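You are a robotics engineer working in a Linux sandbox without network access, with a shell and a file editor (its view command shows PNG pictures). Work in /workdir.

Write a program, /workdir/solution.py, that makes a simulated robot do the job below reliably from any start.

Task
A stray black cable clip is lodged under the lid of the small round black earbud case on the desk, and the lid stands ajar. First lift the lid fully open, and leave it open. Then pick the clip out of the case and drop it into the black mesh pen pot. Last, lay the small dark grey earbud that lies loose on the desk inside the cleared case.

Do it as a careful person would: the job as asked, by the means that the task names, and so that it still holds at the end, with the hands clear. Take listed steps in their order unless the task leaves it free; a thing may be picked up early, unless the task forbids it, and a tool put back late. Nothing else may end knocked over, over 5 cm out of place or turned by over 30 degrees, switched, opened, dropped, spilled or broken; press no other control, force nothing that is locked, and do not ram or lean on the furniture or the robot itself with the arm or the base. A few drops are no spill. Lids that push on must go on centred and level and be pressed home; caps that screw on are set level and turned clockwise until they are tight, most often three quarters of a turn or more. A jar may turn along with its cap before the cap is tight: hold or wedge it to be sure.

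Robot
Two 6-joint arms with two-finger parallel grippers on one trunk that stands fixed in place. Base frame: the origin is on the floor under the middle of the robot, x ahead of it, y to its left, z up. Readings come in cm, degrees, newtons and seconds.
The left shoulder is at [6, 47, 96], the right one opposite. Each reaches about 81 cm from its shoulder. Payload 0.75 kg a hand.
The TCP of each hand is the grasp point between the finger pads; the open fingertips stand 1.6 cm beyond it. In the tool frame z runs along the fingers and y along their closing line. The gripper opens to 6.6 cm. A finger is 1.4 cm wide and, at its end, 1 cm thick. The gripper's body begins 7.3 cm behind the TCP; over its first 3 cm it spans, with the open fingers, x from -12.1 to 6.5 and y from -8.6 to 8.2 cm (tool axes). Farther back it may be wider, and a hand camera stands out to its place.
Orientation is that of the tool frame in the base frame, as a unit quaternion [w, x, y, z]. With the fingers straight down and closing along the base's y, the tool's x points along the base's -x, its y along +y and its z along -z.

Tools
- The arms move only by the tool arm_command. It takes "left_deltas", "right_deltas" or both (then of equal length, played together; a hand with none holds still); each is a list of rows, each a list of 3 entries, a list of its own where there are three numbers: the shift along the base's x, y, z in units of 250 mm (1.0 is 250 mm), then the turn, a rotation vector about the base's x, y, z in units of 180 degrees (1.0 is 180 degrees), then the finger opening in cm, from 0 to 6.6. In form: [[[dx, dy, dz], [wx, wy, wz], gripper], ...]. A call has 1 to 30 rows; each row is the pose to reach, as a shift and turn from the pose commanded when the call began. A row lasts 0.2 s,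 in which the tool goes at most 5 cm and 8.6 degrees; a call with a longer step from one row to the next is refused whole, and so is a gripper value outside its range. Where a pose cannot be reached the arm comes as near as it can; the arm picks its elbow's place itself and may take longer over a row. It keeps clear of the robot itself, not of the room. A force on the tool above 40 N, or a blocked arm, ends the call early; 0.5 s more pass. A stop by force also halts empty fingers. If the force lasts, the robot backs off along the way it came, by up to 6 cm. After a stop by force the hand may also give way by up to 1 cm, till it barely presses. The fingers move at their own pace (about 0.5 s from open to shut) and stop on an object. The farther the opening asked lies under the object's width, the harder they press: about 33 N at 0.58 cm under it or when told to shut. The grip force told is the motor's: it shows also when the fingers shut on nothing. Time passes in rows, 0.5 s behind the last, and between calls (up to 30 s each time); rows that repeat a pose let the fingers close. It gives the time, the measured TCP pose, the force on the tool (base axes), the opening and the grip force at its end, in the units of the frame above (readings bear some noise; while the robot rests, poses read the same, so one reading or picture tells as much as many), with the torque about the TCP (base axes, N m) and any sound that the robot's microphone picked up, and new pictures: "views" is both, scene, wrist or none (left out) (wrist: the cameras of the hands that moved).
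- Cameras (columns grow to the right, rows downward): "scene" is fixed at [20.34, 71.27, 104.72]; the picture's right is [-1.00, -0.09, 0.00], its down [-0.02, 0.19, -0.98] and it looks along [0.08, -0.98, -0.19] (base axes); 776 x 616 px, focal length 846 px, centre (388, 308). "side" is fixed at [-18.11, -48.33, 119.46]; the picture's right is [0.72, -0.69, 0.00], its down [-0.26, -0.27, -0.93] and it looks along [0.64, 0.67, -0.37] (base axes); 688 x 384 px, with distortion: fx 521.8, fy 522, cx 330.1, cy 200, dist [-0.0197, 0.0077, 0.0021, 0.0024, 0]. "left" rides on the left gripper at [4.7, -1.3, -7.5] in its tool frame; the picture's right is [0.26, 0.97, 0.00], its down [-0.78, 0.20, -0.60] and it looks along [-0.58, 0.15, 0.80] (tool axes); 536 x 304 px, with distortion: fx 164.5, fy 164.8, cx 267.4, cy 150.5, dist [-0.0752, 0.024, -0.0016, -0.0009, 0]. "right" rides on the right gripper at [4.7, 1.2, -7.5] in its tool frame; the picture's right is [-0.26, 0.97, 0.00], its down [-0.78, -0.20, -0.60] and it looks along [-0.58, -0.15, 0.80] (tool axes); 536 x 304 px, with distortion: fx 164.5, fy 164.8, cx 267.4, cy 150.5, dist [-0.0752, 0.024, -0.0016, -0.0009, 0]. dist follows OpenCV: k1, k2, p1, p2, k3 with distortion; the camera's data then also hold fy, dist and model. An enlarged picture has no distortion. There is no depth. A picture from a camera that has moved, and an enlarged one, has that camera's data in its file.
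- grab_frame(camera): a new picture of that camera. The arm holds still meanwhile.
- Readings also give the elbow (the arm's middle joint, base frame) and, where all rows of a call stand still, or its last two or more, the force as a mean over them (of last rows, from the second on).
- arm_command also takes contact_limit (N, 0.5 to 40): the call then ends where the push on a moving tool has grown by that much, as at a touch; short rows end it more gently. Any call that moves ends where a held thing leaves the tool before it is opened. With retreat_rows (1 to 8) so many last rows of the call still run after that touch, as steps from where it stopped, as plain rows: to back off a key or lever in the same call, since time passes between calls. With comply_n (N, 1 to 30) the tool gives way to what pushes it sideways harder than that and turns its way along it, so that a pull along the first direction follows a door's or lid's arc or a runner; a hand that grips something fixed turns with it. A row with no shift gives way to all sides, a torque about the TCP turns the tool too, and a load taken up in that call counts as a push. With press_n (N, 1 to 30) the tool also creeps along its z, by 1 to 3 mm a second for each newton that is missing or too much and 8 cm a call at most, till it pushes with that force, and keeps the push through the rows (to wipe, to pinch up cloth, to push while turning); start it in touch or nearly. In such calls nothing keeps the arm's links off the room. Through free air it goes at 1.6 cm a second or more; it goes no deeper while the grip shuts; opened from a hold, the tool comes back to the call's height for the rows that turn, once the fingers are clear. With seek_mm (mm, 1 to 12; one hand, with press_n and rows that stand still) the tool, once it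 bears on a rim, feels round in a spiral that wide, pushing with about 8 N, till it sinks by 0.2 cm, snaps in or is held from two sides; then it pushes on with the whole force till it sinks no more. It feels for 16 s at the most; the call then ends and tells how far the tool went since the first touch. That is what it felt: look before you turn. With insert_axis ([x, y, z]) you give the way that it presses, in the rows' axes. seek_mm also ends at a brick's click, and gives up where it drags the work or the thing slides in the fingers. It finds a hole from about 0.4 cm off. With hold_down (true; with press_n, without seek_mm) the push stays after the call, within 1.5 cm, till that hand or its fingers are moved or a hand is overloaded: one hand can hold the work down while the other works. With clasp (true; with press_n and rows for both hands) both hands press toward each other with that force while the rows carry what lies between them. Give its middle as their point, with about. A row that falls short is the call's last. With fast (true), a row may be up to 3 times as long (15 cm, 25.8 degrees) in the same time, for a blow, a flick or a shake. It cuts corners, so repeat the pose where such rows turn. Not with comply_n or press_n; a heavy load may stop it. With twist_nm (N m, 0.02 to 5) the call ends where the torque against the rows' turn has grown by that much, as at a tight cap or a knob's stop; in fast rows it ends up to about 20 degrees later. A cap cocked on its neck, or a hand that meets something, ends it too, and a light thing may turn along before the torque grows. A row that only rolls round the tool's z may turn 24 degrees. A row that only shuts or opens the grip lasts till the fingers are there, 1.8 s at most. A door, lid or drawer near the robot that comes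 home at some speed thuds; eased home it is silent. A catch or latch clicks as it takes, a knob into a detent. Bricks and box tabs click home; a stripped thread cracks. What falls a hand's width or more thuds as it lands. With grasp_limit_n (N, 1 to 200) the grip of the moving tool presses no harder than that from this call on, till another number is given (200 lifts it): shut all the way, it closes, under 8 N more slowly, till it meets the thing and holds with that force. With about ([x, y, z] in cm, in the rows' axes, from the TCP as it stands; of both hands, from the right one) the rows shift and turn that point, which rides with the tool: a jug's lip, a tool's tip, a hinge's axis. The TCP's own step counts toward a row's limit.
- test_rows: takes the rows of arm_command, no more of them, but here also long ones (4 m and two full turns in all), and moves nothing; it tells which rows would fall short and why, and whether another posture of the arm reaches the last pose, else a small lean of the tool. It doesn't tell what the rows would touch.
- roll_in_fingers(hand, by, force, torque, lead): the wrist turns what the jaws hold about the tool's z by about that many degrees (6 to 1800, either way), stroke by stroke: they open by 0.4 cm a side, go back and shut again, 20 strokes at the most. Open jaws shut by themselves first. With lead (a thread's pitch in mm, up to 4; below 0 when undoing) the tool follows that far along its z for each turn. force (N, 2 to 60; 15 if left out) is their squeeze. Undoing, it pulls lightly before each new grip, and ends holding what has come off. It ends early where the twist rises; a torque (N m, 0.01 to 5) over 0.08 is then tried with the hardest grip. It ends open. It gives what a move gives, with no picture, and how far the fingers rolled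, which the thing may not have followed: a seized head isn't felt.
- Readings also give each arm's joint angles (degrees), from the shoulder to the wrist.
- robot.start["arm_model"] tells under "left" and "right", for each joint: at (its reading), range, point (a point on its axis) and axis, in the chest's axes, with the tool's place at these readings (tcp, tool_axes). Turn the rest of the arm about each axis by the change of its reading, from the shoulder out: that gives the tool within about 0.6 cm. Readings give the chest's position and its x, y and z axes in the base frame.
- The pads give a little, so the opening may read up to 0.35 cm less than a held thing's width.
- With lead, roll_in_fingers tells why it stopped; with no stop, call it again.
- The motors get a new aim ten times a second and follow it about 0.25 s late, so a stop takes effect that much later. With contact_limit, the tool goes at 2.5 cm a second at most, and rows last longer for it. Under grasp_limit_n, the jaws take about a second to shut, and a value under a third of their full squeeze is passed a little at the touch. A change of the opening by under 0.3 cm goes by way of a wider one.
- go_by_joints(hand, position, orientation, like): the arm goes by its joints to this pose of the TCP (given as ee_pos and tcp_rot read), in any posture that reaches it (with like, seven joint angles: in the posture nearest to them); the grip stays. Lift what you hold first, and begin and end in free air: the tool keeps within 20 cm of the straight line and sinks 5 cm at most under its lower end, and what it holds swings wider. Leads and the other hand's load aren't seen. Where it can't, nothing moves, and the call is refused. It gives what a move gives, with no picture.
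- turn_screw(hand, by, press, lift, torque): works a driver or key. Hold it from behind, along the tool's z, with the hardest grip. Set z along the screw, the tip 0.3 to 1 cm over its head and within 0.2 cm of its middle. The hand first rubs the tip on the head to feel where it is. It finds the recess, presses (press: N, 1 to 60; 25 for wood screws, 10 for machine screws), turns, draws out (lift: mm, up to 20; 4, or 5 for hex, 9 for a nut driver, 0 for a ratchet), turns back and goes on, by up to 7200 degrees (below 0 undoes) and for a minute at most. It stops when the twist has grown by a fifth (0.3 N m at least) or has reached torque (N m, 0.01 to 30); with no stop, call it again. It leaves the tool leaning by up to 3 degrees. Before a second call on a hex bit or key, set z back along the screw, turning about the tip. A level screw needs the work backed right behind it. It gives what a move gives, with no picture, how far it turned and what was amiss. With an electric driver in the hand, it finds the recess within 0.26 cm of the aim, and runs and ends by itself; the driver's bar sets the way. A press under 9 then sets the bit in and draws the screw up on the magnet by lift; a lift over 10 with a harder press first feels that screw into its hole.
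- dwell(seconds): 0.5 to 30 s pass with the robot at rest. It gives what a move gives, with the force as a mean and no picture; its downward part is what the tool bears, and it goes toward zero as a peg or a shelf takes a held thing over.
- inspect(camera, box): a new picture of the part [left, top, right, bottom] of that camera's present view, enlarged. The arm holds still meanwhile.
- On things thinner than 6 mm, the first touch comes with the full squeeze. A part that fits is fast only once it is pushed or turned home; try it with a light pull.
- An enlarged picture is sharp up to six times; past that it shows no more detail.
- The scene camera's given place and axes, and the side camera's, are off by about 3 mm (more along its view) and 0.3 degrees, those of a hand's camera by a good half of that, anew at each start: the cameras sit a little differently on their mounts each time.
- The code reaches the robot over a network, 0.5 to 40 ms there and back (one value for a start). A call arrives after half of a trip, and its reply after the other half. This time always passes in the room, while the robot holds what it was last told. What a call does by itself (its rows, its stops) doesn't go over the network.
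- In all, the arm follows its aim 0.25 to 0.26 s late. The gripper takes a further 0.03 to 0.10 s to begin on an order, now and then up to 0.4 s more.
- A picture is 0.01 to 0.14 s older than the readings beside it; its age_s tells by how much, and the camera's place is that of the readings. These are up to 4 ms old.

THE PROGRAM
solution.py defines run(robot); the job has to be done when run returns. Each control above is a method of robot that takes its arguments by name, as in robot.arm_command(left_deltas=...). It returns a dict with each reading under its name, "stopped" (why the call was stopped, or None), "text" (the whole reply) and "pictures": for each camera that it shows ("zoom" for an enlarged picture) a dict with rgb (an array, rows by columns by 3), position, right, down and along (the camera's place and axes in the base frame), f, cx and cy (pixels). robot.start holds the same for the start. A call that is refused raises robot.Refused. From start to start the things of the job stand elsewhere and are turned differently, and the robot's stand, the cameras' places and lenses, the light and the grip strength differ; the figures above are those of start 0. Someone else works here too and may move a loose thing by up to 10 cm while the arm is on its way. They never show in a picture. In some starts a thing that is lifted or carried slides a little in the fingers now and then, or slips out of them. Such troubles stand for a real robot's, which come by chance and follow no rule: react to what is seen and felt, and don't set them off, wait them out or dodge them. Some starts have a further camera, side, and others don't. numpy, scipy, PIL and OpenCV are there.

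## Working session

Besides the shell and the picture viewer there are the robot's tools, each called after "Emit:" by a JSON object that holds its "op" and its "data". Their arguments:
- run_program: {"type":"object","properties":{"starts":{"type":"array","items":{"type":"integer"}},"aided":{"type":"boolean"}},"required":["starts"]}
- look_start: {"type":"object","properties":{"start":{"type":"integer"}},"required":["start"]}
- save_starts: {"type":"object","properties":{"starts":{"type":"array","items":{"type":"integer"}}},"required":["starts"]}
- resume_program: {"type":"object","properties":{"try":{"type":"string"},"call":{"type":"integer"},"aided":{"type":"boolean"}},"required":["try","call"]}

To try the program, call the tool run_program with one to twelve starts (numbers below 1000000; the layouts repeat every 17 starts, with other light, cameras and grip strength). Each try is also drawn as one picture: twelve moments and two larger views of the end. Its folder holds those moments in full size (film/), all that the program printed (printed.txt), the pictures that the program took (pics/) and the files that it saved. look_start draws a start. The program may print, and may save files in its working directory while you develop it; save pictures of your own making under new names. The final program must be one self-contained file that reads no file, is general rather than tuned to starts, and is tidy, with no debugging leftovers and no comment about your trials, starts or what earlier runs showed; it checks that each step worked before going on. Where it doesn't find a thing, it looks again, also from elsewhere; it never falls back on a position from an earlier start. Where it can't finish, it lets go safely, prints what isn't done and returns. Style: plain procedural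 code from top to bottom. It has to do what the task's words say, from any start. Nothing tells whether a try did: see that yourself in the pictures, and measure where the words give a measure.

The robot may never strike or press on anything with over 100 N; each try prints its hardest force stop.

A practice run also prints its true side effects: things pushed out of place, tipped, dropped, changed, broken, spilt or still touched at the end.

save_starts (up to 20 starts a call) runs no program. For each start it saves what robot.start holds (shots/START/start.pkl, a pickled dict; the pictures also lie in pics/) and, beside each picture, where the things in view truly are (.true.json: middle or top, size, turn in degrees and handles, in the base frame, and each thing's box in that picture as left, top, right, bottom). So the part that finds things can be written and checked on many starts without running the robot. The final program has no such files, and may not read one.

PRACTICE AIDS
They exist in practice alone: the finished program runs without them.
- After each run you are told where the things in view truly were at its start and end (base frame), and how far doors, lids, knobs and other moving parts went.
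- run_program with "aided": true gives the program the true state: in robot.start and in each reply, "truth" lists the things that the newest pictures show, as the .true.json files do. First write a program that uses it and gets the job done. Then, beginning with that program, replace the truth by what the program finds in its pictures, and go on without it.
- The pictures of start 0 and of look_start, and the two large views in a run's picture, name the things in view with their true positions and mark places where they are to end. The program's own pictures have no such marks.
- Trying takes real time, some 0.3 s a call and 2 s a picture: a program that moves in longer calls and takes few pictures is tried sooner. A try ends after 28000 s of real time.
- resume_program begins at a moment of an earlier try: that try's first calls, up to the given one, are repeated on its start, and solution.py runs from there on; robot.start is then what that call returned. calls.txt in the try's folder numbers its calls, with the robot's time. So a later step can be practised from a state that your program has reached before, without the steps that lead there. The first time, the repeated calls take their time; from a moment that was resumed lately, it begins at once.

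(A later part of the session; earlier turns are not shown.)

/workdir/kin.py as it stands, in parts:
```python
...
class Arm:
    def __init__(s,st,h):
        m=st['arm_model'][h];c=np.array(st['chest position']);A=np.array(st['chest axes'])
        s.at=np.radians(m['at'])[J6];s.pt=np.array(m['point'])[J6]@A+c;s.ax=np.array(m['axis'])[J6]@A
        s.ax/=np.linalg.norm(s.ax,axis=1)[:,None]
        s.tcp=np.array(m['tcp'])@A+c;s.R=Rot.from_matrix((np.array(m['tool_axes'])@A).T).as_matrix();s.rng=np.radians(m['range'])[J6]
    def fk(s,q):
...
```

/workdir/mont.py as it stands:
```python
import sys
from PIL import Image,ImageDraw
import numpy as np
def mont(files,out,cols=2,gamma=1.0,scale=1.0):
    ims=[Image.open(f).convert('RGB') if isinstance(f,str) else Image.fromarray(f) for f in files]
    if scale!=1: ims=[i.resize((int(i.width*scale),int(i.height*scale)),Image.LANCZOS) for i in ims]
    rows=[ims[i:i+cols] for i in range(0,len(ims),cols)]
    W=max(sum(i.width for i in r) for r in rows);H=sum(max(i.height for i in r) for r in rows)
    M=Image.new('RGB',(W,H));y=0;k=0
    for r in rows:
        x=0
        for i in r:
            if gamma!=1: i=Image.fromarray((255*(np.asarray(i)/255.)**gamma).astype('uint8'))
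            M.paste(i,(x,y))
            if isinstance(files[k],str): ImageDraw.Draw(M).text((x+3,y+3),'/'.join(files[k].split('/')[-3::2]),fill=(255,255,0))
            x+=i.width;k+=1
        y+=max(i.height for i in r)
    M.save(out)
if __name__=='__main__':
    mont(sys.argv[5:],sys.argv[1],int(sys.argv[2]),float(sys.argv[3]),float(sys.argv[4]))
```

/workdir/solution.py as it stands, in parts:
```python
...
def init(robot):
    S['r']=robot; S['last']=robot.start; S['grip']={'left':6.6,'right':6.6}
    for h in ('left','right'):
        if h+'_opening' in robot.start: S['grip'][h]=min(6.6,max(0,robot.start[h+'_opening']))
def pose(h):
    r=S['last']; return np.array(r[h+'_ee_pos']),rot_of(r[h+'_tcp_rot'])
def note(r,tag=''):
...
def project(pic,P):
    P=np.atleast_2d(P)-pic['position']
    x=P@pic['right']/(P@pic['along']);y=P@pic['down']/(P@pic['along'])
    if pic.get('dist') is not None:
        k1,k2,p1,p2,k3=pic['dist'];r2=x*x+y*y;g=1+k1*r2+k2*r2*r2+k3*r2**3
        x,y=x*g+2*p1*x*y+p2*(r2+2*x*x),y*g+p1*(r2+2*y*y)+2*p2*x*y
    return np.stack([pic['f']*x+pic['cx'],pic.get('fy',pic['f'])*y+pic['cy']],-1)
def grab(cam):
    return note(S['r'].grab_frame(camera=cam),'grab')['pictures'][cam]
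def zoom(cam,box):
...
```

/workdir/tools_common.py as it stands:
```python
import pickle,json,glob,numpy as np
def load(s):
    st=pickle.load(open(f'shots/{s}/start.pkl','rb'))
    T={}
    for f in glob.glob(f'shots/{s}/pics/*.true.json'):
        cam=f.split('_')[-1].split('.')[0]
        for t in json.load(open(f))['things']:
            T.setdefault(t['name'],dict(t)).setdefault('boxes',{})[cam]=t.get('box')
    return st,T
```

View /tmp/a.png

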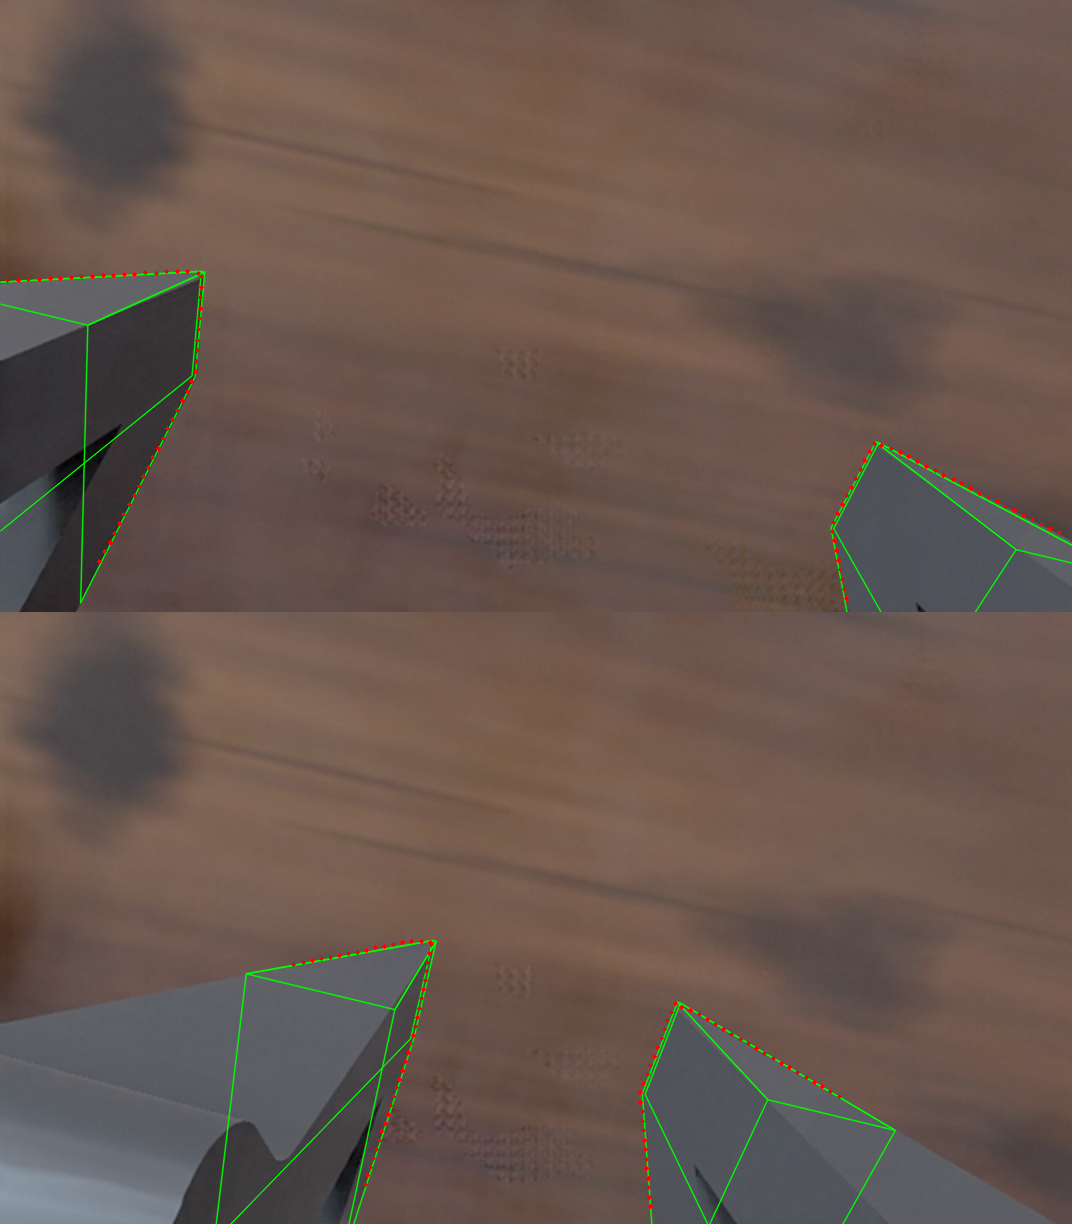

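```bash
cd /workdir
cat > main.py <<'E'
"""Lift the earbud case's lid, drop the stray clip into the pen pot, lay the earbud in the case.

Lengths are in cm. A pose is (the point between the fingertips, the tool's rotation matrix).
The hand's camera finds each thing by its outline. Every such measurement also corrects the
model of the arm, whose readings are some degrees off (an iterated Kalman filter).
"""
from itertools import product
from types import SimpleNamespace

import cv2
import numpy as np
from scipy.spatial.transform import Rotation

DEG = np.pi / 180
UP = np.array([0.0, 0.0, 1.0])
DOWNWARD = np.diag([-1.0, 1.0, -1.0])

# The workplace and the shapes of the things.
DESK = 75.3
WORK_AREA = ((24, 64), (-26, 42))
CASE_FLOOR = DESK + 0.8
CASE_RADIUS, CASE_HEIGHT = 3.49, 1.24
HINGE = np.array([3.4, 0.0, 1.3])
LID_PROFILE = ((3.48, 0), (3.29, 0.68), (2.9, 0.98), (2, 1.38), (1, 1.56), (0, 1.64))
LID_OPEN = 100 * DEG
POT_RADIUS, POT_HEIGHT = 4.05, 9.8
SIZE = {"clip": (1.1, 3.0, 0.6), "earbud": (1.6, 2.0, 0.7)}

# The arm and the hand. A finger's section is (distance from its tip, x from, x to, y from, y to).
MOVING_JOINTS = [0, 1, 3, 4, 5, 6]
DEAD_BAND = np.array([0.31, 1.0, 0.65, 0.42, 0.42, 0.36]) * DEG
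TIP, WRIST = 1.6, 21.6
FINGER = np.array([(0, -0.52, 0.52, -0.03, 0.04), (2.5, -1.44, 0.97, 0.2, 1.25),
                   (4.7, -2.5, 1.6, 0.4, 2.3), (6.1, -3.4, 2.5, 0.5, 2.5), (8.6, -2.9, 1.8, 0.5, 2.5)])

# Where the filter's state keeps what. A thing is (x, y, z, yaw, tilt of it or its lid, swell of its outline).
OFFSETS, SHIFT, LEAN, MOUNT = slice(0, 6), slice(6, 9), slice(9, 12), slice(12, 15)
SLOT = {name: slice(15 + 6 * i, 21 + 6 * i) for i, name in enumerate(("case", "pot", "earbud", "clip"))}
UNKNOWN = np.array([5, 5, 0.02, 1, 0.4, 0.015])

job = SimpleNamespace()


# ---------------------------------------------------------------- geometry

def turn(vector):
    return cv2.Rodrigues(np.array(vector, float))[0]


def turn_of(matrix):
    return cv2.Rodrigues(matrix)[0].ravel()


def aim(yaw, pitch, side=0.0):
    """The tool's rotation: fingers down, tipped forward by pitch and sideways by side, then turned."""
    return turn([0, 0, yaw]) @ turn([side, 0, 0]) @ turn([0, -pitch, 0]) @ DOWNWARD


def backed(pose, distance):
    return pose[0] - distance * pose[1][:, 2], pose[1]


def lathe(profile, count=48):
    angles = np.linspace(0, 2 * np.pi, count, endpoint=False)
    return np.vstack([np.c_[r * np.cos(angles), r * np.sin(angles), np.full(count, h)] for r, h in profile])


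def pebble(half, roundness):
    """A box with rounded edges, as points on its surface."""
    ball = lathe([(np.cos(a), np.sin(a)) for a in np.linspace(-1.5, 1.5, 11)], 40)
    return np.sign(ball) * np.abs(ball) ** roundness * half


def block(*spans, gap=1.5):
    return np.array(list(product(*(np.linspace(a, b, int((b - a) / gap) + 2) for a, b in spans))))


RIM = lathe([(CASE_RADIUS, CASE_HEIGHT)])
LID = lathe(LID_PROFILE) - [HINGE[0], 0, 0]
POT = lathe([(POT_RADIUS, 0), (POT_RADIUS, POT_HEIGHT)])
EARBUD = pebble([0.89, 1.09, 0.42], 0.61) + [0, 0, 0.4]
CLIP = pebble([0.55, 1.5, 0.3], 0.25)


def solids(name, thing):
    """The convex parts of a thing, as points in the base frame."""
    tilt = turn([0, thing[4], 0])
    if name == "case":
        parts = [RIM, HINGE + LID @ tilt.T]
    elif name == "clip":
        rolled = CLIP @ tilt.T
        parts = [rolled - rolled[:, 2].min() * UP]
    else:
        parts = [POT if name == "pot" else EARBUD]
    return [thing[:3] + part @ turn(thing[3] * UP).T for part in parts]


def fingers(opening, stations):
    """Both fingers' corners at these distances from their tips, in the tool frame."""
    sections = zip(stations, *(np.interp(stations, FINGER[:, 0], column) for column in FINGER.T[1:]))
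    one = np.array([(x, y + opening / 2, -s) for s, *ends in sections for x in ends[:2] for y in ends[2:]])
    return [one, one * [1, -1, 1]]


def where(name):
    return job.belief[SLOT[name]].copy()


# ---------------------------------------------------------------- the arm's model

def forward(angles, belief=None):
    """Pose and Jacobian at these joint readings: as read, or as they truly are by a belief."""
    if belief is not None:
        place, axes, jacobian = forward(angles + belief[OFFSETS])
        lean = turn(belief[LEAN])
        return job.shoulder + lean @ (place - job.shoulder) + belief[SHIFT], lean @ axes, jacobian
    axes, shift, points, directions = np.eye(3), np.zeros(3), [], []
    for point, axis, angle in zip(job.points, job.axes, angles - job.rest):
        points.append(axes @ point + shift)
        directions.append(axes @ axis)
        axes = axes @ turn(axis * angle)
        shift = points[-1] - axes @ point
    place, directions = axes @ job.rest_pose[0] + shift, np.array(directions)
    return place, axes @ job.rest_pose[1], np.c_[np.cross(directions, place - np.array(points)), directions].T


def inverse(pose, angles, belief=None):
    """The joint readings near these that give the pose, or None."""
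    for _ in range(40):
        place, axes, jacobian = forward(angles, belief)
        error = np.r_[pose[0] - place, turn_of(pose[1] @ axes.T)]
        if np.abs(error * [1, 1, 1, 20, 20, 20]).max() < 0.003:
            return angles
        step = np.linalg.lstsq(jacobian, error, rcond=None)[0]
        angles = angles + step * min(1, 0.4 / np.abs(step).max())
    return None


def comfortable(angles):
    """Whether the joints keep off their limits and the wrist off its stretched position."""
    return angles is not None and angles[4] > 15 * DEG and np.all(
        (angles > job.limits[:, 0] + 5 * DEG) & (angles < job.limits[:, 1] - 5 * DEG))


def posture(pose):
    angles = inverse(pose, job.rest, job.belief)
    if angles is not None and angles[4] < 0:
        angles = inverse(pose, angles * [1, 1, 1, 1, -1, 1] + [0, 0, 0, np.pi, 0, np.pi], job.belief)
    return None if angles is None else (angles + np.pi) % (2 * np.pi) - np.pi


def stretch(pose):
    return np.linalg.norm(backed(pose, WRIST)[0] - job.shoulder)


def pose_now():
    return forward(job.angles, job.belief)[:2]


def pose_read(reply, hand):
    axes = Rotation.from_quat(np.roll(reply[hand + "_tcp_rot"], -1)).as_matrix()
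    return np.array(reply[hand + "_ee_pos"]) + TIP * axes[:, 2], axes


def camera_read(picture):
    axes = Rotation.from_matrix(np.c_[picture["right"], picture["down"], picture["along"]]).as_matrix()
    return np.array(picture["position"]), axes


def note(reply):
    seed = np.radians(reply[job.hand + "_joint angles"])[MOVING_JOINTS]
    angles = inverse(pose_read(reply, job.hand), seed)
    job.angles = seed if angles is None else angles
    job.opening = reply[job.hand + "_opening"]


def take_arm(hand):
    """Work with this arm from now on, knowing nothing yet of its errors or of the things."""
    start = job.robot.start
    model, chest, frame = start["arm_model"][hand], np.array(start["chest position"]), np.array(start["chest axes"])
    job.hand, job.grip, job.known = hand, 6.6, set()
    job.rest, job.limits = np.radians(model["at"])[MOVING_JOINTS], np.radians(model["range"])[MOVING_JOINTS]
    job.points = np.array(model["point"])[MOVING_JOINTS] @ frame + chest
    job.axes = np.array(model["axis"])[MOVING_JOINTS] @ frame
    job.axes /= np.linalg.norm(job.axes, axis=1)[:, None]
    job.shoulder = job.points[1]
    axes = Rotation.from_matrix((np.array(model["tool_axes"]) @ frame).T).as_matrix()
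    job.rest_pose = np.array(model["tcp"]) @ frame + chest + TIP * axes[:, 2], axes
    lens, view = camera_read(start["pictures"][hand])
    job.lens, job.view, job.optics = axes.T @ (lens - job.rest_pose[0]), axes.T @ view, start["pictures"][hand]
    job.body = np.vstack([block((-3, 2.4), (-8.2, 8.2), (-11.6, -8.6)), block((-12, -3), (-2.4, 2.4), (-15.5, -10.6)),
                          block((2.5, 6.6), job.lens[1] + np.array([-1.3, 1.3]), (-11, -8.5)),
                          block((-3.3, 3.3), (-3.3, 3.3), (-25, -12), gap=2.5)])

    job.belief = np.zeros(SLOT["clip"].stop)
    job.belief[MOUNT] = -0.35, 0, -0.05
    job.belief[SLOT["case"]][4] = 25 * DEG
    spread = np.diag(np.r_[np.array([1, 1, 1.5, 3.5, 3.5, 3.5]) * DEG, [0.4] * 3, [1 * DEG] * 3, [0.18] * 3,
                           np.tile(UNKNOWN, len(SLOT))] ** 2)
    slope = slopes(lambda belief: forward(job.rest, belief)[0], job.belief, range(MOUNT.start))
    job.spread = np.linalg.inv(np.linalg.inv(spread) + slope.T @ slope / 0.6 ** 2)
    job.slack = np.zeros(6)
    note(job.robot.dwell(seconds=0.5))
    job.seen_at = job.angles


# ---------------------------------------------------------------- moving

def row(start, pose, grip):
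    """One row of arm_command, which moves the TCP rather than the fingertips."""
    shift = backed(pose, TIP)[0] - backed(start, TIP)[0]
    return [(shift / 25).tolist(), (turn_of(pose[1] @ start[1].T) / np.pi).tolist(), float(grip)]


def command(rows, **options):
    reply = job.robot.arm_command(**{job.hand + "_deltas": rows}, **options)
    note(reply)
    return reply


def follow(route):
    """Run along joint readings. A joint that turns back is first led through its dead band."""
    for first in range(0, len(route), 30):
        told = job.angles + job.slack
        start, rows = forward(told), []
        slack, anchor, turned_at, way = job.slack, job.angles, job.angles, np.zeros(6)
        for angles in route[first:first + 30]:
            moving = np.abs(angles - anchor) > 0.06 * DEG
            new_way = np.where(moving, np.sign(angles - anchor), way)
            turned_at = np.where(new_way != way, anchor, turned_at)
            anchor, way = np.where(moving, angles, anchor), new_way
            slack = np.where(way != 0, way * np.maximum(way * slack, 0.6 * DEAD_BAND), slack)
            told = angles + slack
            rows.append(row(start, forward(told), job.grip))
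        reply = command(rows)
        dragged = way * (job.angles - turned_at) > 0.12 * DEG
        job.slack = np.where(dragged, way * DEAD_BAND, np.clip(told - job.angles, -DEAD_BAND, DEAD_BAND))
        if reply["stopped"]:
            job.slack = np.zeros(6)
            return False
    return True


def eased(count):
    """Shares of a way that start and end slowly; no step is longer than 1 / count."""
    return (1 - np.cos(np.linspace(0, np.pi, int(count * np.pi / 2) + 2)[1:])) / 2


def straight(angles, goal, pace=2.0):
    """Joint readings along the straight line to a pose, or None."""
    place, axes, _ = forward(angles, job.belief)
    shift, spin, route = goal[0] - place, turn_of(goal[1] @ axes.T), [angles]
    for share in eased(max(np.linalg.norm(shift) / pace, np.linalg.norm(spin) / (4 * DEG))):
        route.append(inverse((place + share * shift, turn(share * spin) @ axes), route[-1], job.belief))
        if route[-1] is None:
            return None
    return route[1:]


def swing(start, end):
    """Joint readings that change evenly from one posture to another."""
    poses = [forward(angles) for angles in np.linspace(start, end, 9)]
    count = 8 * max(max(np.linalg.norm(a[0] - b[0]) / 2.2, np.linalg.norm(turn_of(a[1] @ b[1].T)) / (4.5 * DEG))
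                    for a, b in zip(poses, poses[1:]))
    return [start + share * (end - start) for share in eased(count)]


def move(goal, pace=2.0):
    route = straight(job.angles, goal, pace)
    return route is not None and follow(route)


def set_grip(opening, force=200):
    job.grip = opening
    command([[[0, 0, 0], [0, 0, 0], float(opening)]] * 3, grasp_limit_n=force)


def park(hand):
    """Take an idle hand aside, in front of its own shoulder."""
    here = pose_read(job.robot.dwell(seconds=0.5), hand)
    shift = np.array([24, 40 if hand == "left" else -40, DESK + 32]) - here[0]
    rows = [row(here, (here[0] + share * shift, here[1]), 6.6) for share in eased(np.linalg.norm(shift) / 4)]
    job.robot.arm_command(**{hand + "_deltas": rows})


# ---------------------------------------------------------------- keeping clear

def clearance(pose, opening, touching=()):
    """The hand's least distance from anything; the fingers may touch what is named."""
    tips = np.vstack(fingers(opening, np.arange(0, 8.7, 0.6)))
    tips = np.vstack([tips, (tips + np.roll(tips, 2, axis=0)) / 2])
    points = pose[0] + np.vstack([tips, job.body]) @ pose[1].T
    x, y, z = points.T
    gaps = {"desk": z - DESK, "shelf": np.maximum(62.5 - x, 83 - z), "stand": np.maximum(x - 20.5, z - 83.5),
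            "laptop": np.maximum(41 - y, np.minimum(z - DESK - 2, 50 - x))}
    if "pot" in job.known:
        off = np.hypot(*(points[:, :2] - where("pot")[:2]).T) - POT_RADIUS
        gaps["pot"] = np.maximum(off, z - DESK - POT_HEIGHT)
        gaps["pot wall"] = np.maximum(np.abs(off + 0.2) - 0.2, z - DESK - POT_HEIGHT)
    if "case" in job.known:
        case = where("case")
        local = (points - case[:3]) @ turn(case[3] * UP)
        gaps["case"] = np.maximum(np.hypot(*local.T[:2]) - CASE_RADIUS, local[:, 2] - CASE_HEIGHT)
        local = (local - HINGE) @ turn([0, case[4], 0]) + [HINGE[0], 0, 0]
        dome = np.linalg.norm(local + 5.06 * UP, axis=1) - 6.7
        gaps["lid"] = np.maximum.reduce([np.hypot(*local.T[:2]) - CASE_RADIUS, -local[:, 2], dome])
    return min(gap[len(tips) if name in touching else 0:].min() for name, gap in gaps.items())


def choose(options, opening, backs=(0,), touching=(), room=1.5):
    """The best of these (cost, pose), also as backed off by these distances; None if none will do."""
    def strain(pose):
        return max(0, max(stretch(backed(pose, back)) for back in backs) - 54) ** 2 / 6

    best, least = None, 9 + 4
    for cost, pose in sorted(((cost + strain(pose), pose) for cost, pose in options), key=lambda option: option[0]):
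        if cost >= least:
            break
        gap = min(clearance(backed(pose, back), opening, touching) for back in backs)
        cost += 6 * max(0, 1 - gap / room) ** 2
        if gap > 0.1 and cost < least and all(comfortable(posture(backed(pose, back))) for back in backs):
            best, least = pose, cost
    return best


def raised(pose, level):
    way = UP - pose[1][:, 2]
    return pose[0] + way / way[2] * max(0, DESK + level - pose[0][2]), pose[1]


def travel(goal):
    """Go to a pose through free air, by the lowest way that keeps clear."""
    opening = max(job.grip, job.opening)
    wanted = min(2, clearance(pose_now(), opening) - 0.1, clearance(goal, opening) - 0.1)
    best, widest = None, min(wanted, 0.5) - 0.01
    for level in (0, 6, 10, 14, 18, 23):
        rise, over = straight(job.angles, raised(pose_now(), level)), posture(raised(goal, level))
        sink = straight(over, goal) if comfortable(over) else None
        if rise and sink:
            route = rise + swing(rise[-1], over) + sink
            gap = min(clearance(forward(angles, job.belief), opening) for angles in route)
            if gap > widest:
                best, widest = route, gap
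            if gap >= wanted:
                break
    return best is not None and follow(best)


# ---------------------------------------------------------------- seeing

def camera(angles, belief):
    place, axes, _ = forward(angles, belief)
    return place + axes @ (job.lens + belief[MOUNT]), axes @ job.view


def pixels(picture, points):
    """Where points in the camera's frame show in a picture."""
    flat = points[..., :2] / np.maximum(points[..., 2:], 0.5)
    if picture.get("dist") is not None:
        square = np.sum(flat ** 2, axis=-1, keepdims=True)
        flat = flat * (1 + picture["dist"][0] * square + picture["dist"][1] * square ** 2)
    return flat * [picture["f"], picture.get("fy") or picture["f"]] + [picture["cx"], picture["cy"]]


def woodness(colour):
    """How much warmer than grey a colour is: the desk is, the things and the fingers are not."""
    return (colour[..., 0] - colour[..., 2]) / (colour.sum(axis=-1) + 15)


def seen_fingers(opening, stations, belief):
    return [(part - job.lens - belief[MOUNT]) @ job.view for part in fingers(opening, stations)]


def photograph(points=None, margin=0.0):
    """A picture from the hand: all of its view, or enlarged round these points in its frame."""
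    if points is None:
        picture = dict(job.robot.grab_frame(camera=job.hand)["pictures"][job.hand])
    else:
        spots, size = pixels(job.optics, points), np.array(job.optics["rgb"].shape[1::-1])
        half = np.ptp(spots, axis=0) / 2 + margin * job.optics["f"] / points[:, 2].mean()
        half = size * np.clip(max(half / size), 1 / 12, 1 / 2)
        middle = np.clip((spots.min(axis=0) + spots.max(axis=0)) / 2, half, size - half)
        box = np.r_[middle - half, middle + half].round().astype(int).tolist()
        picture = dict(job.robot.inspect(camera=job.hand, box=box)["pictures"]["zoom"])
    lens, view = camera_read(picture)
    axes = view @ job.view.T
    angles = inverse((lens - axes @ job.lens, axes), job.angles)
    picture["angles"] = job.angles if angles is None else angles
    picture["colour"] = cv2.GaussianBlur(picture["rgb"].astype(np.float32), (0, 0), 0.8)
    hidden = np.zeros(picture["rgb"].shape[:2], np.uint8)
    for stations in ((0, 4), (4, 6.1, 7)):
        for part in seen_fingers(job.opening, stations, job.belief):
            cv2.fillConvexPoly(hidden, cv2.convexHull(pixels(picture, part).astype(np.int32)), 1)
    picture["free"] = (cv2.distanceTransform(1 - hidden, cv2.DIST_L2, 3) > picture["f"] / 100).astype(np.float32)

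    moved = np.abs(picture["angles"] - job.seen_at).sum()
    drift = np.r_[[(0.2 * DEG) ** 2] * 6, [0.08 ** 2] * 3, np.zeros(len(job.belief) - 9)]
    job.spread, job.seen_at = job.spread + np.diag(drift * (moved + 0.03)), picture["angles"]
    return picture


def sample(image, spots, outside=0.0):
    spots = spots.astype(np.float32)
    return cv2.remap(image, spots, None, cv2.INTER_LINEAR, borderMode=cv2.BORDER_CONSTANT, borderValue=outside)


def outline(picture, parts, count):
    """Points on the silhouette of convex parts in the camera's frame.

    Gives for each the indices of the two corners that it lies between, its share of the way from
    one to the other, its pixel and the outward normal there.
    """
    hulls, first = [], 0
    for part in parts:
        spots = pixels(picture, part)
        corners = cv2.convexHull(spots.astype(np.float32), returnPoints=False)[:, 0]
        sides = np.roll(spots[corners], -1, axis=0) - spots[corners]
        lengths = np.linalg.norm(sides, axis=1) + 1e-9
        hulls.append((corners + first, spots[corners], sides, lengths, sides[:, ::-1] * [1, -1] / lengths[:, None]))
        first += len(part)
    found = []
    for corners, spots, sides, lengths, normals in hulls:
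        ends, along = np.cumsum(lengths), (np.arange(count) + 0.5) / count * lengths.sum()
        side = np.searchsorted(ends, along)
        share = 1 - (ends[side] - along) / lengths[side]
        at = spots[side] + share[:, None] * sides[side]
        keep = np.ones(count, bool)
        for other in hulls:
            if other[0] is not corners:
                keep &= np.sum((at[:, None] - other[1]) * other[4], axis=2).max(axis=1) > 1
        pairs = np.c_[corners[side], np.roll(corners, -1)[side]]
        found.append([values[keep] for values in (pairs, share, at, normals[side])])
    return [np.concatenate(values) for values in zip(*found)]


def variants(name, coarse):
    """The (yaw, tilt) that a thing may have, each with a small handicap for being unexpected."""
    yaw, tilt = where(name)[3:5]
    if name == "pot":
        return [(0, 0, 0)]
    if name == "case":
        turns = (0, -45, 45) if coarse else (0, -20, 20, -45, 45, -70, 70, -100, 100, -135, 135, 180)
        return [(yaw + by * DEG, lid, 0.06 * (by != 0) + 0.0003 * abs(by) + 0.05 * (lid != tilt))
                for by in turns for lid in {tilt, 25 * DEG, 50 * DEG, 75 * DEG, LID_OPEN}]
    return [(yaw + by * DEG, roll * DEG, 0) for by in range(0, 180, 45 if coarse else 15)
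            for roll in ((0, 90) if name == "clip" else (0,))]


def matches(name, picture, centres, span, step, shapes):
    """Try a thing's outline on a grid round each centre; gives (score, thing), the best first."""
    lens, view = camera(picture["angles"], job.belief)
    shifts = block((-span, span), (-span, span), (0, 0), gap=step)[::2]
    wood = np.where(picture["free"] > 0, woodness(picture["colour"]), np.nan).astype(np.float32)
    found = []
    for centre in centres:
        middle = (centre + (0.4 if name in SIZE else 3) * UP - lens) @ view
        spots = pixels(picture, middle + shifts @ view)
        if middle[2] < 5 or not sample(picture["free"], spots[None]).any():
            continue
        moves, best = (spots - pixels(picture, middle))[:, None], (-1, None)
        for yaw, tilt, handicap in shapes:
            thing = np.r_[centre, yaw, tilt, 0]
            _, _, at, normals = outline(picture, [(part - lens) @ view for part in solids(name, thing)], 32)
            reach = normals * max(1.5, 0.8 * step * picture["f"] / middle[2])
            contrast = sample(wood, at + moves + reach, np.nan) - sample(wood, at + moves - reach, np.nan)
            scores = np.clip(np.nan_to_num(contrast, nan=0.03) / 0.12, -0.5, 1).mean(axis=1) - handicap
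            if scores.max() > best[0]:
                best = scores.max(), thing + np.r_[shifts[scores.argmax()], 0, 0, 0]
        found.append(best)
    return sorted(found, key=lambda match: -match[0])


def edges(picture, at, normals, reach):
    """The step from grey to wood along each normal: its pixel, and whether there is a sharp one."""
    steps, window = np.arange(-reach - 4, reach + 5), np.arange(-3, 4)
    spots = at[:, None] + steps[:, None] * normals[:, None]
    colour = sum(sample(picture["colour"], spots + k * normals[:, None, ::-1] * [1, -1]) for k in (-1, 0, 1)) / 3
    middles = np.arange(4, len(steps) - 4)
    rises = woodness(colour)[:, middles[:, None] + window] @ (np.sign(window) / 3)
    rises *= sample(picture["free"], spots)[:, middles[:, None] + window].min(axis=2) > 0.99
    best = np.argmax(rises * (1 - 0.3 * (steps[middles] / reach) ** 2), axis=1)
    rays = np.arange(len(at))
    warmth = colour[rays[:, None], middles[best][:, None] + window] @ [1, 0, -1]
    share = np.clip((warmth - warmth[:, :1]) / np.maximum(warmth[:, -1:] - warmth[:, :1], 1), 0, 1)
    return at + (steps[middles[best]] + 3.5 - share.sum(axis=1))[:, None] * normals, rises[rays, best] > 0.04


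def slopes(function, belief, indices):
    value = function(belief)
    slope = np.zeros((len(value), len(belief)))
    for index in indices:
        slope[:, index] = (function(belief + 1e-4 * (np.arange(len(belief)) == index)) - value) / 1e-4
    return slope


def weigh(gaps, indices, weights, start, mean, spread):
    """The belief that best suits both these gaps and a prior: (belief, its spread, the misfit)."""
    trust, belief = np.linalg.inv(spread), start
    for _ in range(3):
        slope = slopes(gaps, belief, indices)
        information = trust + slope.T @ (weights[:, None] * slope)
        belief = belief - np.linalg.solve(information, slope.T @ (weights * gaps(belief)) + trust @ (belief - mean))
    misfit = weights @ gaps(belief) ** 2 + (belief - mean) @ trust @ (belief - mean)
    return belief, np.linalg.inv(information), misfit


def fit(picture, shape, indices, mean, spread, reaches, count=60):
    """Fit the parts that shape(belief) gives, with their swell, to the picture's edges."""
    result = SimpleNamespace(belief=mean, quality=0.0)
    for reach in reaches:
        parts, _ = shape(result.belief)
        pairs, share, at, normals = outline(picture, parts, count)
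        scale = np.vstack(parts)[pairs[:, 0], 2] / picture["f"]
        spots, sharp = edges(picture, at, normals, int(np.clip(reach / scale.mean(), 3, 60)))
        if sharp.sum() < 10:
            return SimpleNamespace(quality=0.0)

        def gaps(belief):
            parts, swell = shape(belief)
            ends = np.vstack(parts)[pairs]
            model = pixels(picture, ends[:, 0] + share[:, None] * (ends[:, 1] - ends[:, 0]))
            return np.sum((model - spots) * normals, axis=1) * scale + swell

        noise = np.hypot(0.025, 0.5 * scale)
        weights = sharp / (2 * noise) ** 2 / (1 + (gaps(result.belief) / np.maximum(noise, reach / 3)) ** 2)
        result.belief, result.spread, result.misfit = weigh(gaps, indices, weights, result.belief, mean, spread)
    shown = sample(picture["free"], at[None])[0] > 0.99
    result.quality = np.sum(sharp & (np.abs(gaps(result.belief)) < 2.5 * noise)) / max(shown.sum(), 0.6 * len(at))
    result.gaps, result.weights = gaps, weights
    return result


def loosened(name, doubt):
    """The spread with what was known of a thing forgotten."""
    spread, slot = job.spread.copy(), SLOT[name]
    spread[slot, :], spread[:, slot] = 0, 0
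    spread[slot, slot] = np.diag(doubt ** 2)
    return spread


def measure(name, guess, span):
    """Look closely for a thing near a guess. If it is there, update the belief and say so."""
    slot = SLOT[name]
    lens, view = camera(job.angles, job.belief)
    points = (np.vstack(solids(name, guess)) - lens) @ view
    if points[:, 2].min() < 3 or not 0 < pixels(job.optics, points.mean(axis=0))[1] < 200:
        return False
    picture = photograph(points, span)
    step = 0.15 if name in SIZE else 0.3
    found = matches(name, picture, [guess[:3]], span, step, variants(name, False))
    if not found:
        return False

    def shape(belief):
        lens, view = camera(picture["angles"], belief)
        return [(part - lens) @ view for part in solids(name, belief[slot])], belief[slot][5]

    indices, mean = np.r_[:MOUNT.stop, slot], job.belief.copy()
    mean[slot] = found[0][1]
    reaches = np.array([3, 2, 1.2, 0.7, 0.5, 0.5]) * step
    result = fit(picture, shape, indices, mean, loosened(name, UNKNOWN), reaches)
    if result.quality < 0.55:
        return False
    belief, spread, misfit = weigh(result.gaps, indices, result.weights, result.belief, job.belief, job.spread)
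    stayed = name in job.known and misfit < result.misfit + 25
    job.belief, job.spread = (belief, spread) if stayed else (result.belief, result.spread)
    job.known.add(name)
    return True


def measure_fingers():
    """Find how the camera sits on its mount from where it sees the fingertips."""
    picture = photograph(np.vstack(seen_fingers(job.opening, (0, 2), job.belief)), 0.6)
    picture["free"][:] = 0
    for part in seen_fingers(job.opening, (0, 0.2), job.belief):
        cv2.circle(picture["free"], pixels(picture, part.mean(axis=0)).astype(int).tolist(), int(picture["f"] / 8), 1, -1)
    result = fit(picture, lambda belief: (seen_fingers(job.opening, (0, 2.5), belief), 0), np.r_[MOUNT],
                 job.belief, job.spread, (0.5, 0.4, 0.25, 0.15, 0.1, 0.1), 100)
    if result.quality > 0.35:
        job.belief, job.spread = result.belief, result.spread
    return result.quality > 0.35


def search(names):
    """Search all that the hand's camera sees of the desk; gives the names still missing."""
    picture = photograph()
    centres = block(*WORK_AREA, (DESK, DESK), gap=6)[::2]
    missing = []
    for name in names:
        found = matches(name, picture, centres, 3, 0.3 if name in SIZE else 0.6, variants(name, True))
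        guesses = []
        for score, thing in found:
            if score > 0.4 and all(np.linalg.norm(thing[:2] - other[:2]) > 2 for other in guesses):
                guesses.append(thing)
        if not any(measure(name, guess, 1.2) for guess in guesses[:4]):
            missing.append(name)
    return missing
E
cat > /tmp/x.py <<'E'
import sys;sys.path.insert(0,'.')
import time,importlib,numpy as np,cv2
import main as M
from tools_common import load
from mont import mont
np.set_printoptions(precision=2,suppress=True,linewidth=200)
class Fake:
    def __init__(s,st): s.start=st
    def dwell(s,seconds): return s.start
    def grab_frame(s,camera): return s.start
N={'case':'earbud case','pot':'pen pot','earbud':'left earbud'}
ims=[]
for s in range(17):
    st,T=load(s);M.job.robot=Fake(st);M.take_arm('left')
    t=time.time();p=M.photograph();centres=M.block(*M.WORK_AREA,(M.DESK,M.DESK),gap=6)[::2]
    im=(255*(p['rgb']/255.)**.7*(.6+.4*p['free'][...,None])).astype('uint8');out=''
    for n,col in zip(N,((255,0,0),(0,255,0),(0,128,255))):
        f=M.matches(n,p,centres,3,.3 if n in M.SIZE else .6,M.variants(n,True))
        G=[]
        for sc,th in f:
            if all(np.linalg.norm(th[:2]-o[:2])>2 for _,o in G): G.append((sc,th))
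        out+=f' | {n} '+' '.join(f"{sc:.2f}({np.linalg.norm(th[:2]-T[N[n]]['centre'][:2]):.0f})" for sc,th in G[:3])
        lens,view=M.camera(p['angles'],M.job.belief)
        for u in M.outline(p,[(a-lens)@view for a in M.solids(n,G[0][1])],40)[2]: im[int(np.clip(u[1],0,303)),int(np.clip(u[0],0,535))]=col
    print(s,f'{time.time()-t:.1f}s',out);ims.append(im[:200])
mont(ims,'/tmp/a.png',3)
E
python3 < /tmp/x.py
```

```text
Traceback (most recent call last):
  File "<stdin>", line 18, in <module>
  File "/workdir/main.py", line 465, in matches
    contrast = sample(wood, at + moves + reach, np.nan) - sample(wood, at + moves - reach, np.nan)
               ~~~~~~^^^^^^^^^^^^^^^^^^^^^^^^^^^^^^^^^^
  File "/workdir/main.py", line 404, in sample
    return cv2.remap(image, spots, None, cv2.INTER_LINEAR, borderMode=cv2.BORDER_CONSTANT, borderValue=outside)
           ~~~~~~~~~^^^^^^^^^^^^^^^^^^^^^^^^^^^^^^^^^^^^^^^^^^^^^^^^^^^^^^^^^^^^^^^^^^^^^^^^^^^^^^^^^^^^^^^^^^^
cv2.error: OpenCV(4.12.0) /io/opencv/modules/imgproc/src/imgwarp.cpp:1703: error: (-215:Assertion failed) !_map1.empty() in function 'remap'
```

View /tmp/a.png

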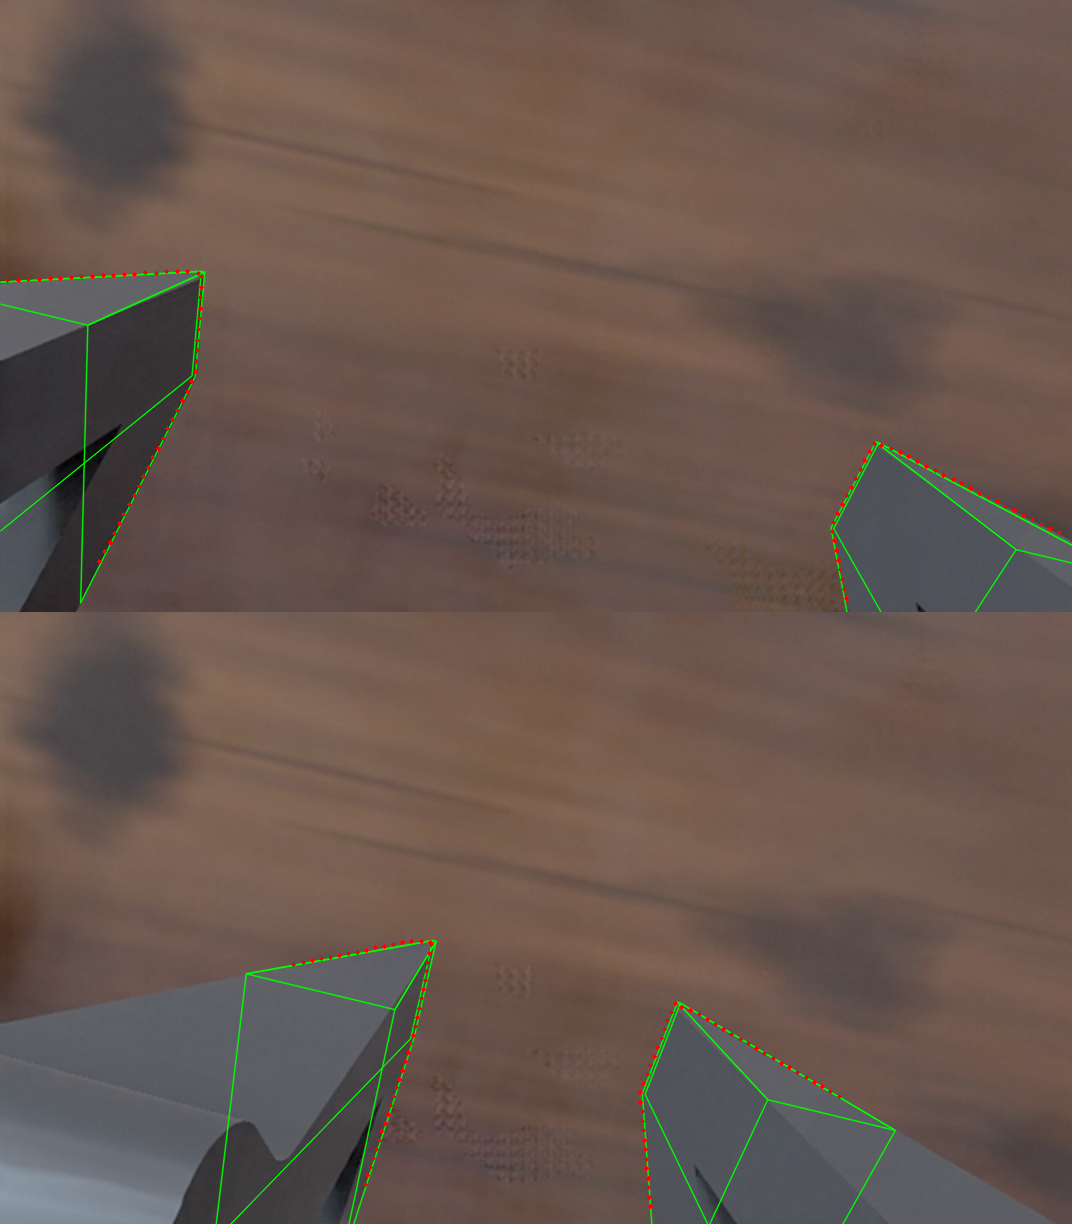

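```bash
cd /workdir; sed -i 's/axis=2).max(axis=1) > 1$/axis=2).max(axis=1) > 0/' main.py; python3 < /tmp/x.py
```

```text
0 3.6s  | case 0.95(2) 0.85(17) 0.78(27) | pot 0.68(3) 0.41(23) 0.40(37) | earbud 0.91(56) 0.76(53) 0.73(3)
1 3.3s  | case 0.95(2) 0.64(18) 0.59(26) | pot 0.55(49) 0.52(2) 0.44(39) | earbud 1.00(2) 0.88(41) 0.70(39)
2 3.0s  | case 1.00(2) 0.72(16) 0.68(23) | pot 0.42(34) 0.42(50) 0.38(22) | earbud 0.90(28) 0.82(38) 0.75(24)
3 3.6s  | case 0.85(21) 0.67(2) 0.63(20) | pot 0.91(2) 0.49(18) 0.37(35) | earbud 1.00(2) 0.85(10) 0.81(20)
4 2.6s  | case 1.00(1) 0.64(19) 0.59(12) | pot 0.48(2) 0.44(40) 0.36(27) | earbud 1.00(1) 0.87(26) 0.72(21)
5 2.7s  | case 1.00(1) 0.54(18) 0.52(21) | pot 0.41(50) 0.36(30) 0.33(36) | earbud 0.99(2) 0.88(34) 0.79(43)
6 3.5s  | case 0.73(3) 0.67(22) 0.60(24) | pot 0.73(3) 0.53(54) 0.47(29) | earbud 1.00(3) 0.90(26) 0.79(22)
7 2.9s  | case 0.84(2) 0.82(9) 0.49(23) | pot 0.74(2) 0.44(9) 0.39(29) | earbud 0.90(22) 0.82(33) 0.77(20)
8 3.3s  | case 0.98(1) 0.92(24) 0.66(18) | pot 0.74(2) 0.55(40) 0.40(22) | earbud 0.89(33) 0.81(42) 0.76(31)
9 3.2s  | case 0.85(3) 0.76(15) 0.72(32) | pot 0.61(5) 0.50(50) 0.39(19) | earbud 0.99(5) 0.93(31) 0.90(20)
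10 2.9s  | case 0.72(12) 0.66(0) 0.53(18) | pot 0.69(2) 0.42(10) 0.41(33) | earbud 0.95(2) 0.93(32) 0.86(39)
11 3.4s  | case 0.77(2) 0.66(19) 0.53(18) | pot 0.48(21) 0.44(41) 0.41(2) | earbud 1.00(2) 0.90(39) 0.80(49)
12 3.1s  | case 0.97(4) 0.74(24) 0.62(16) | pot 0.49(5) 0.46(15) 0.40(38) | earbud 1.00(5) 0.89(24) 0.80(33)
13 3.6s  | case 0.88(1) 0.83(20) 0.67(18) | pot 0.64(2) 0.47(42) 0.43(42) | earbud 1.00(1) 0.92(28) 0.86(37)
14 2.3s  | case 0.83(1) 0.76(17) 0.49(13) | pot 0.67(0) 0.39(18) 0.38(34) | earbud 0.89(14) 0.79(23) 0.74(29)
15 2.9s  | case 0.97(2) 0.84(27) 0.70(21) | pot 0.49(2) 0.42(49) 0.40(24) | earbud 0.92(37) 0.78(31) 0.70(21)
16 2.3s  | case 0.85(3) 0.50(9) 0.44(20) | pot 0.41(30) 0.35(44) 0.32(39) | earbud 0.99(4) 0.91(26) 0.78(25)
```

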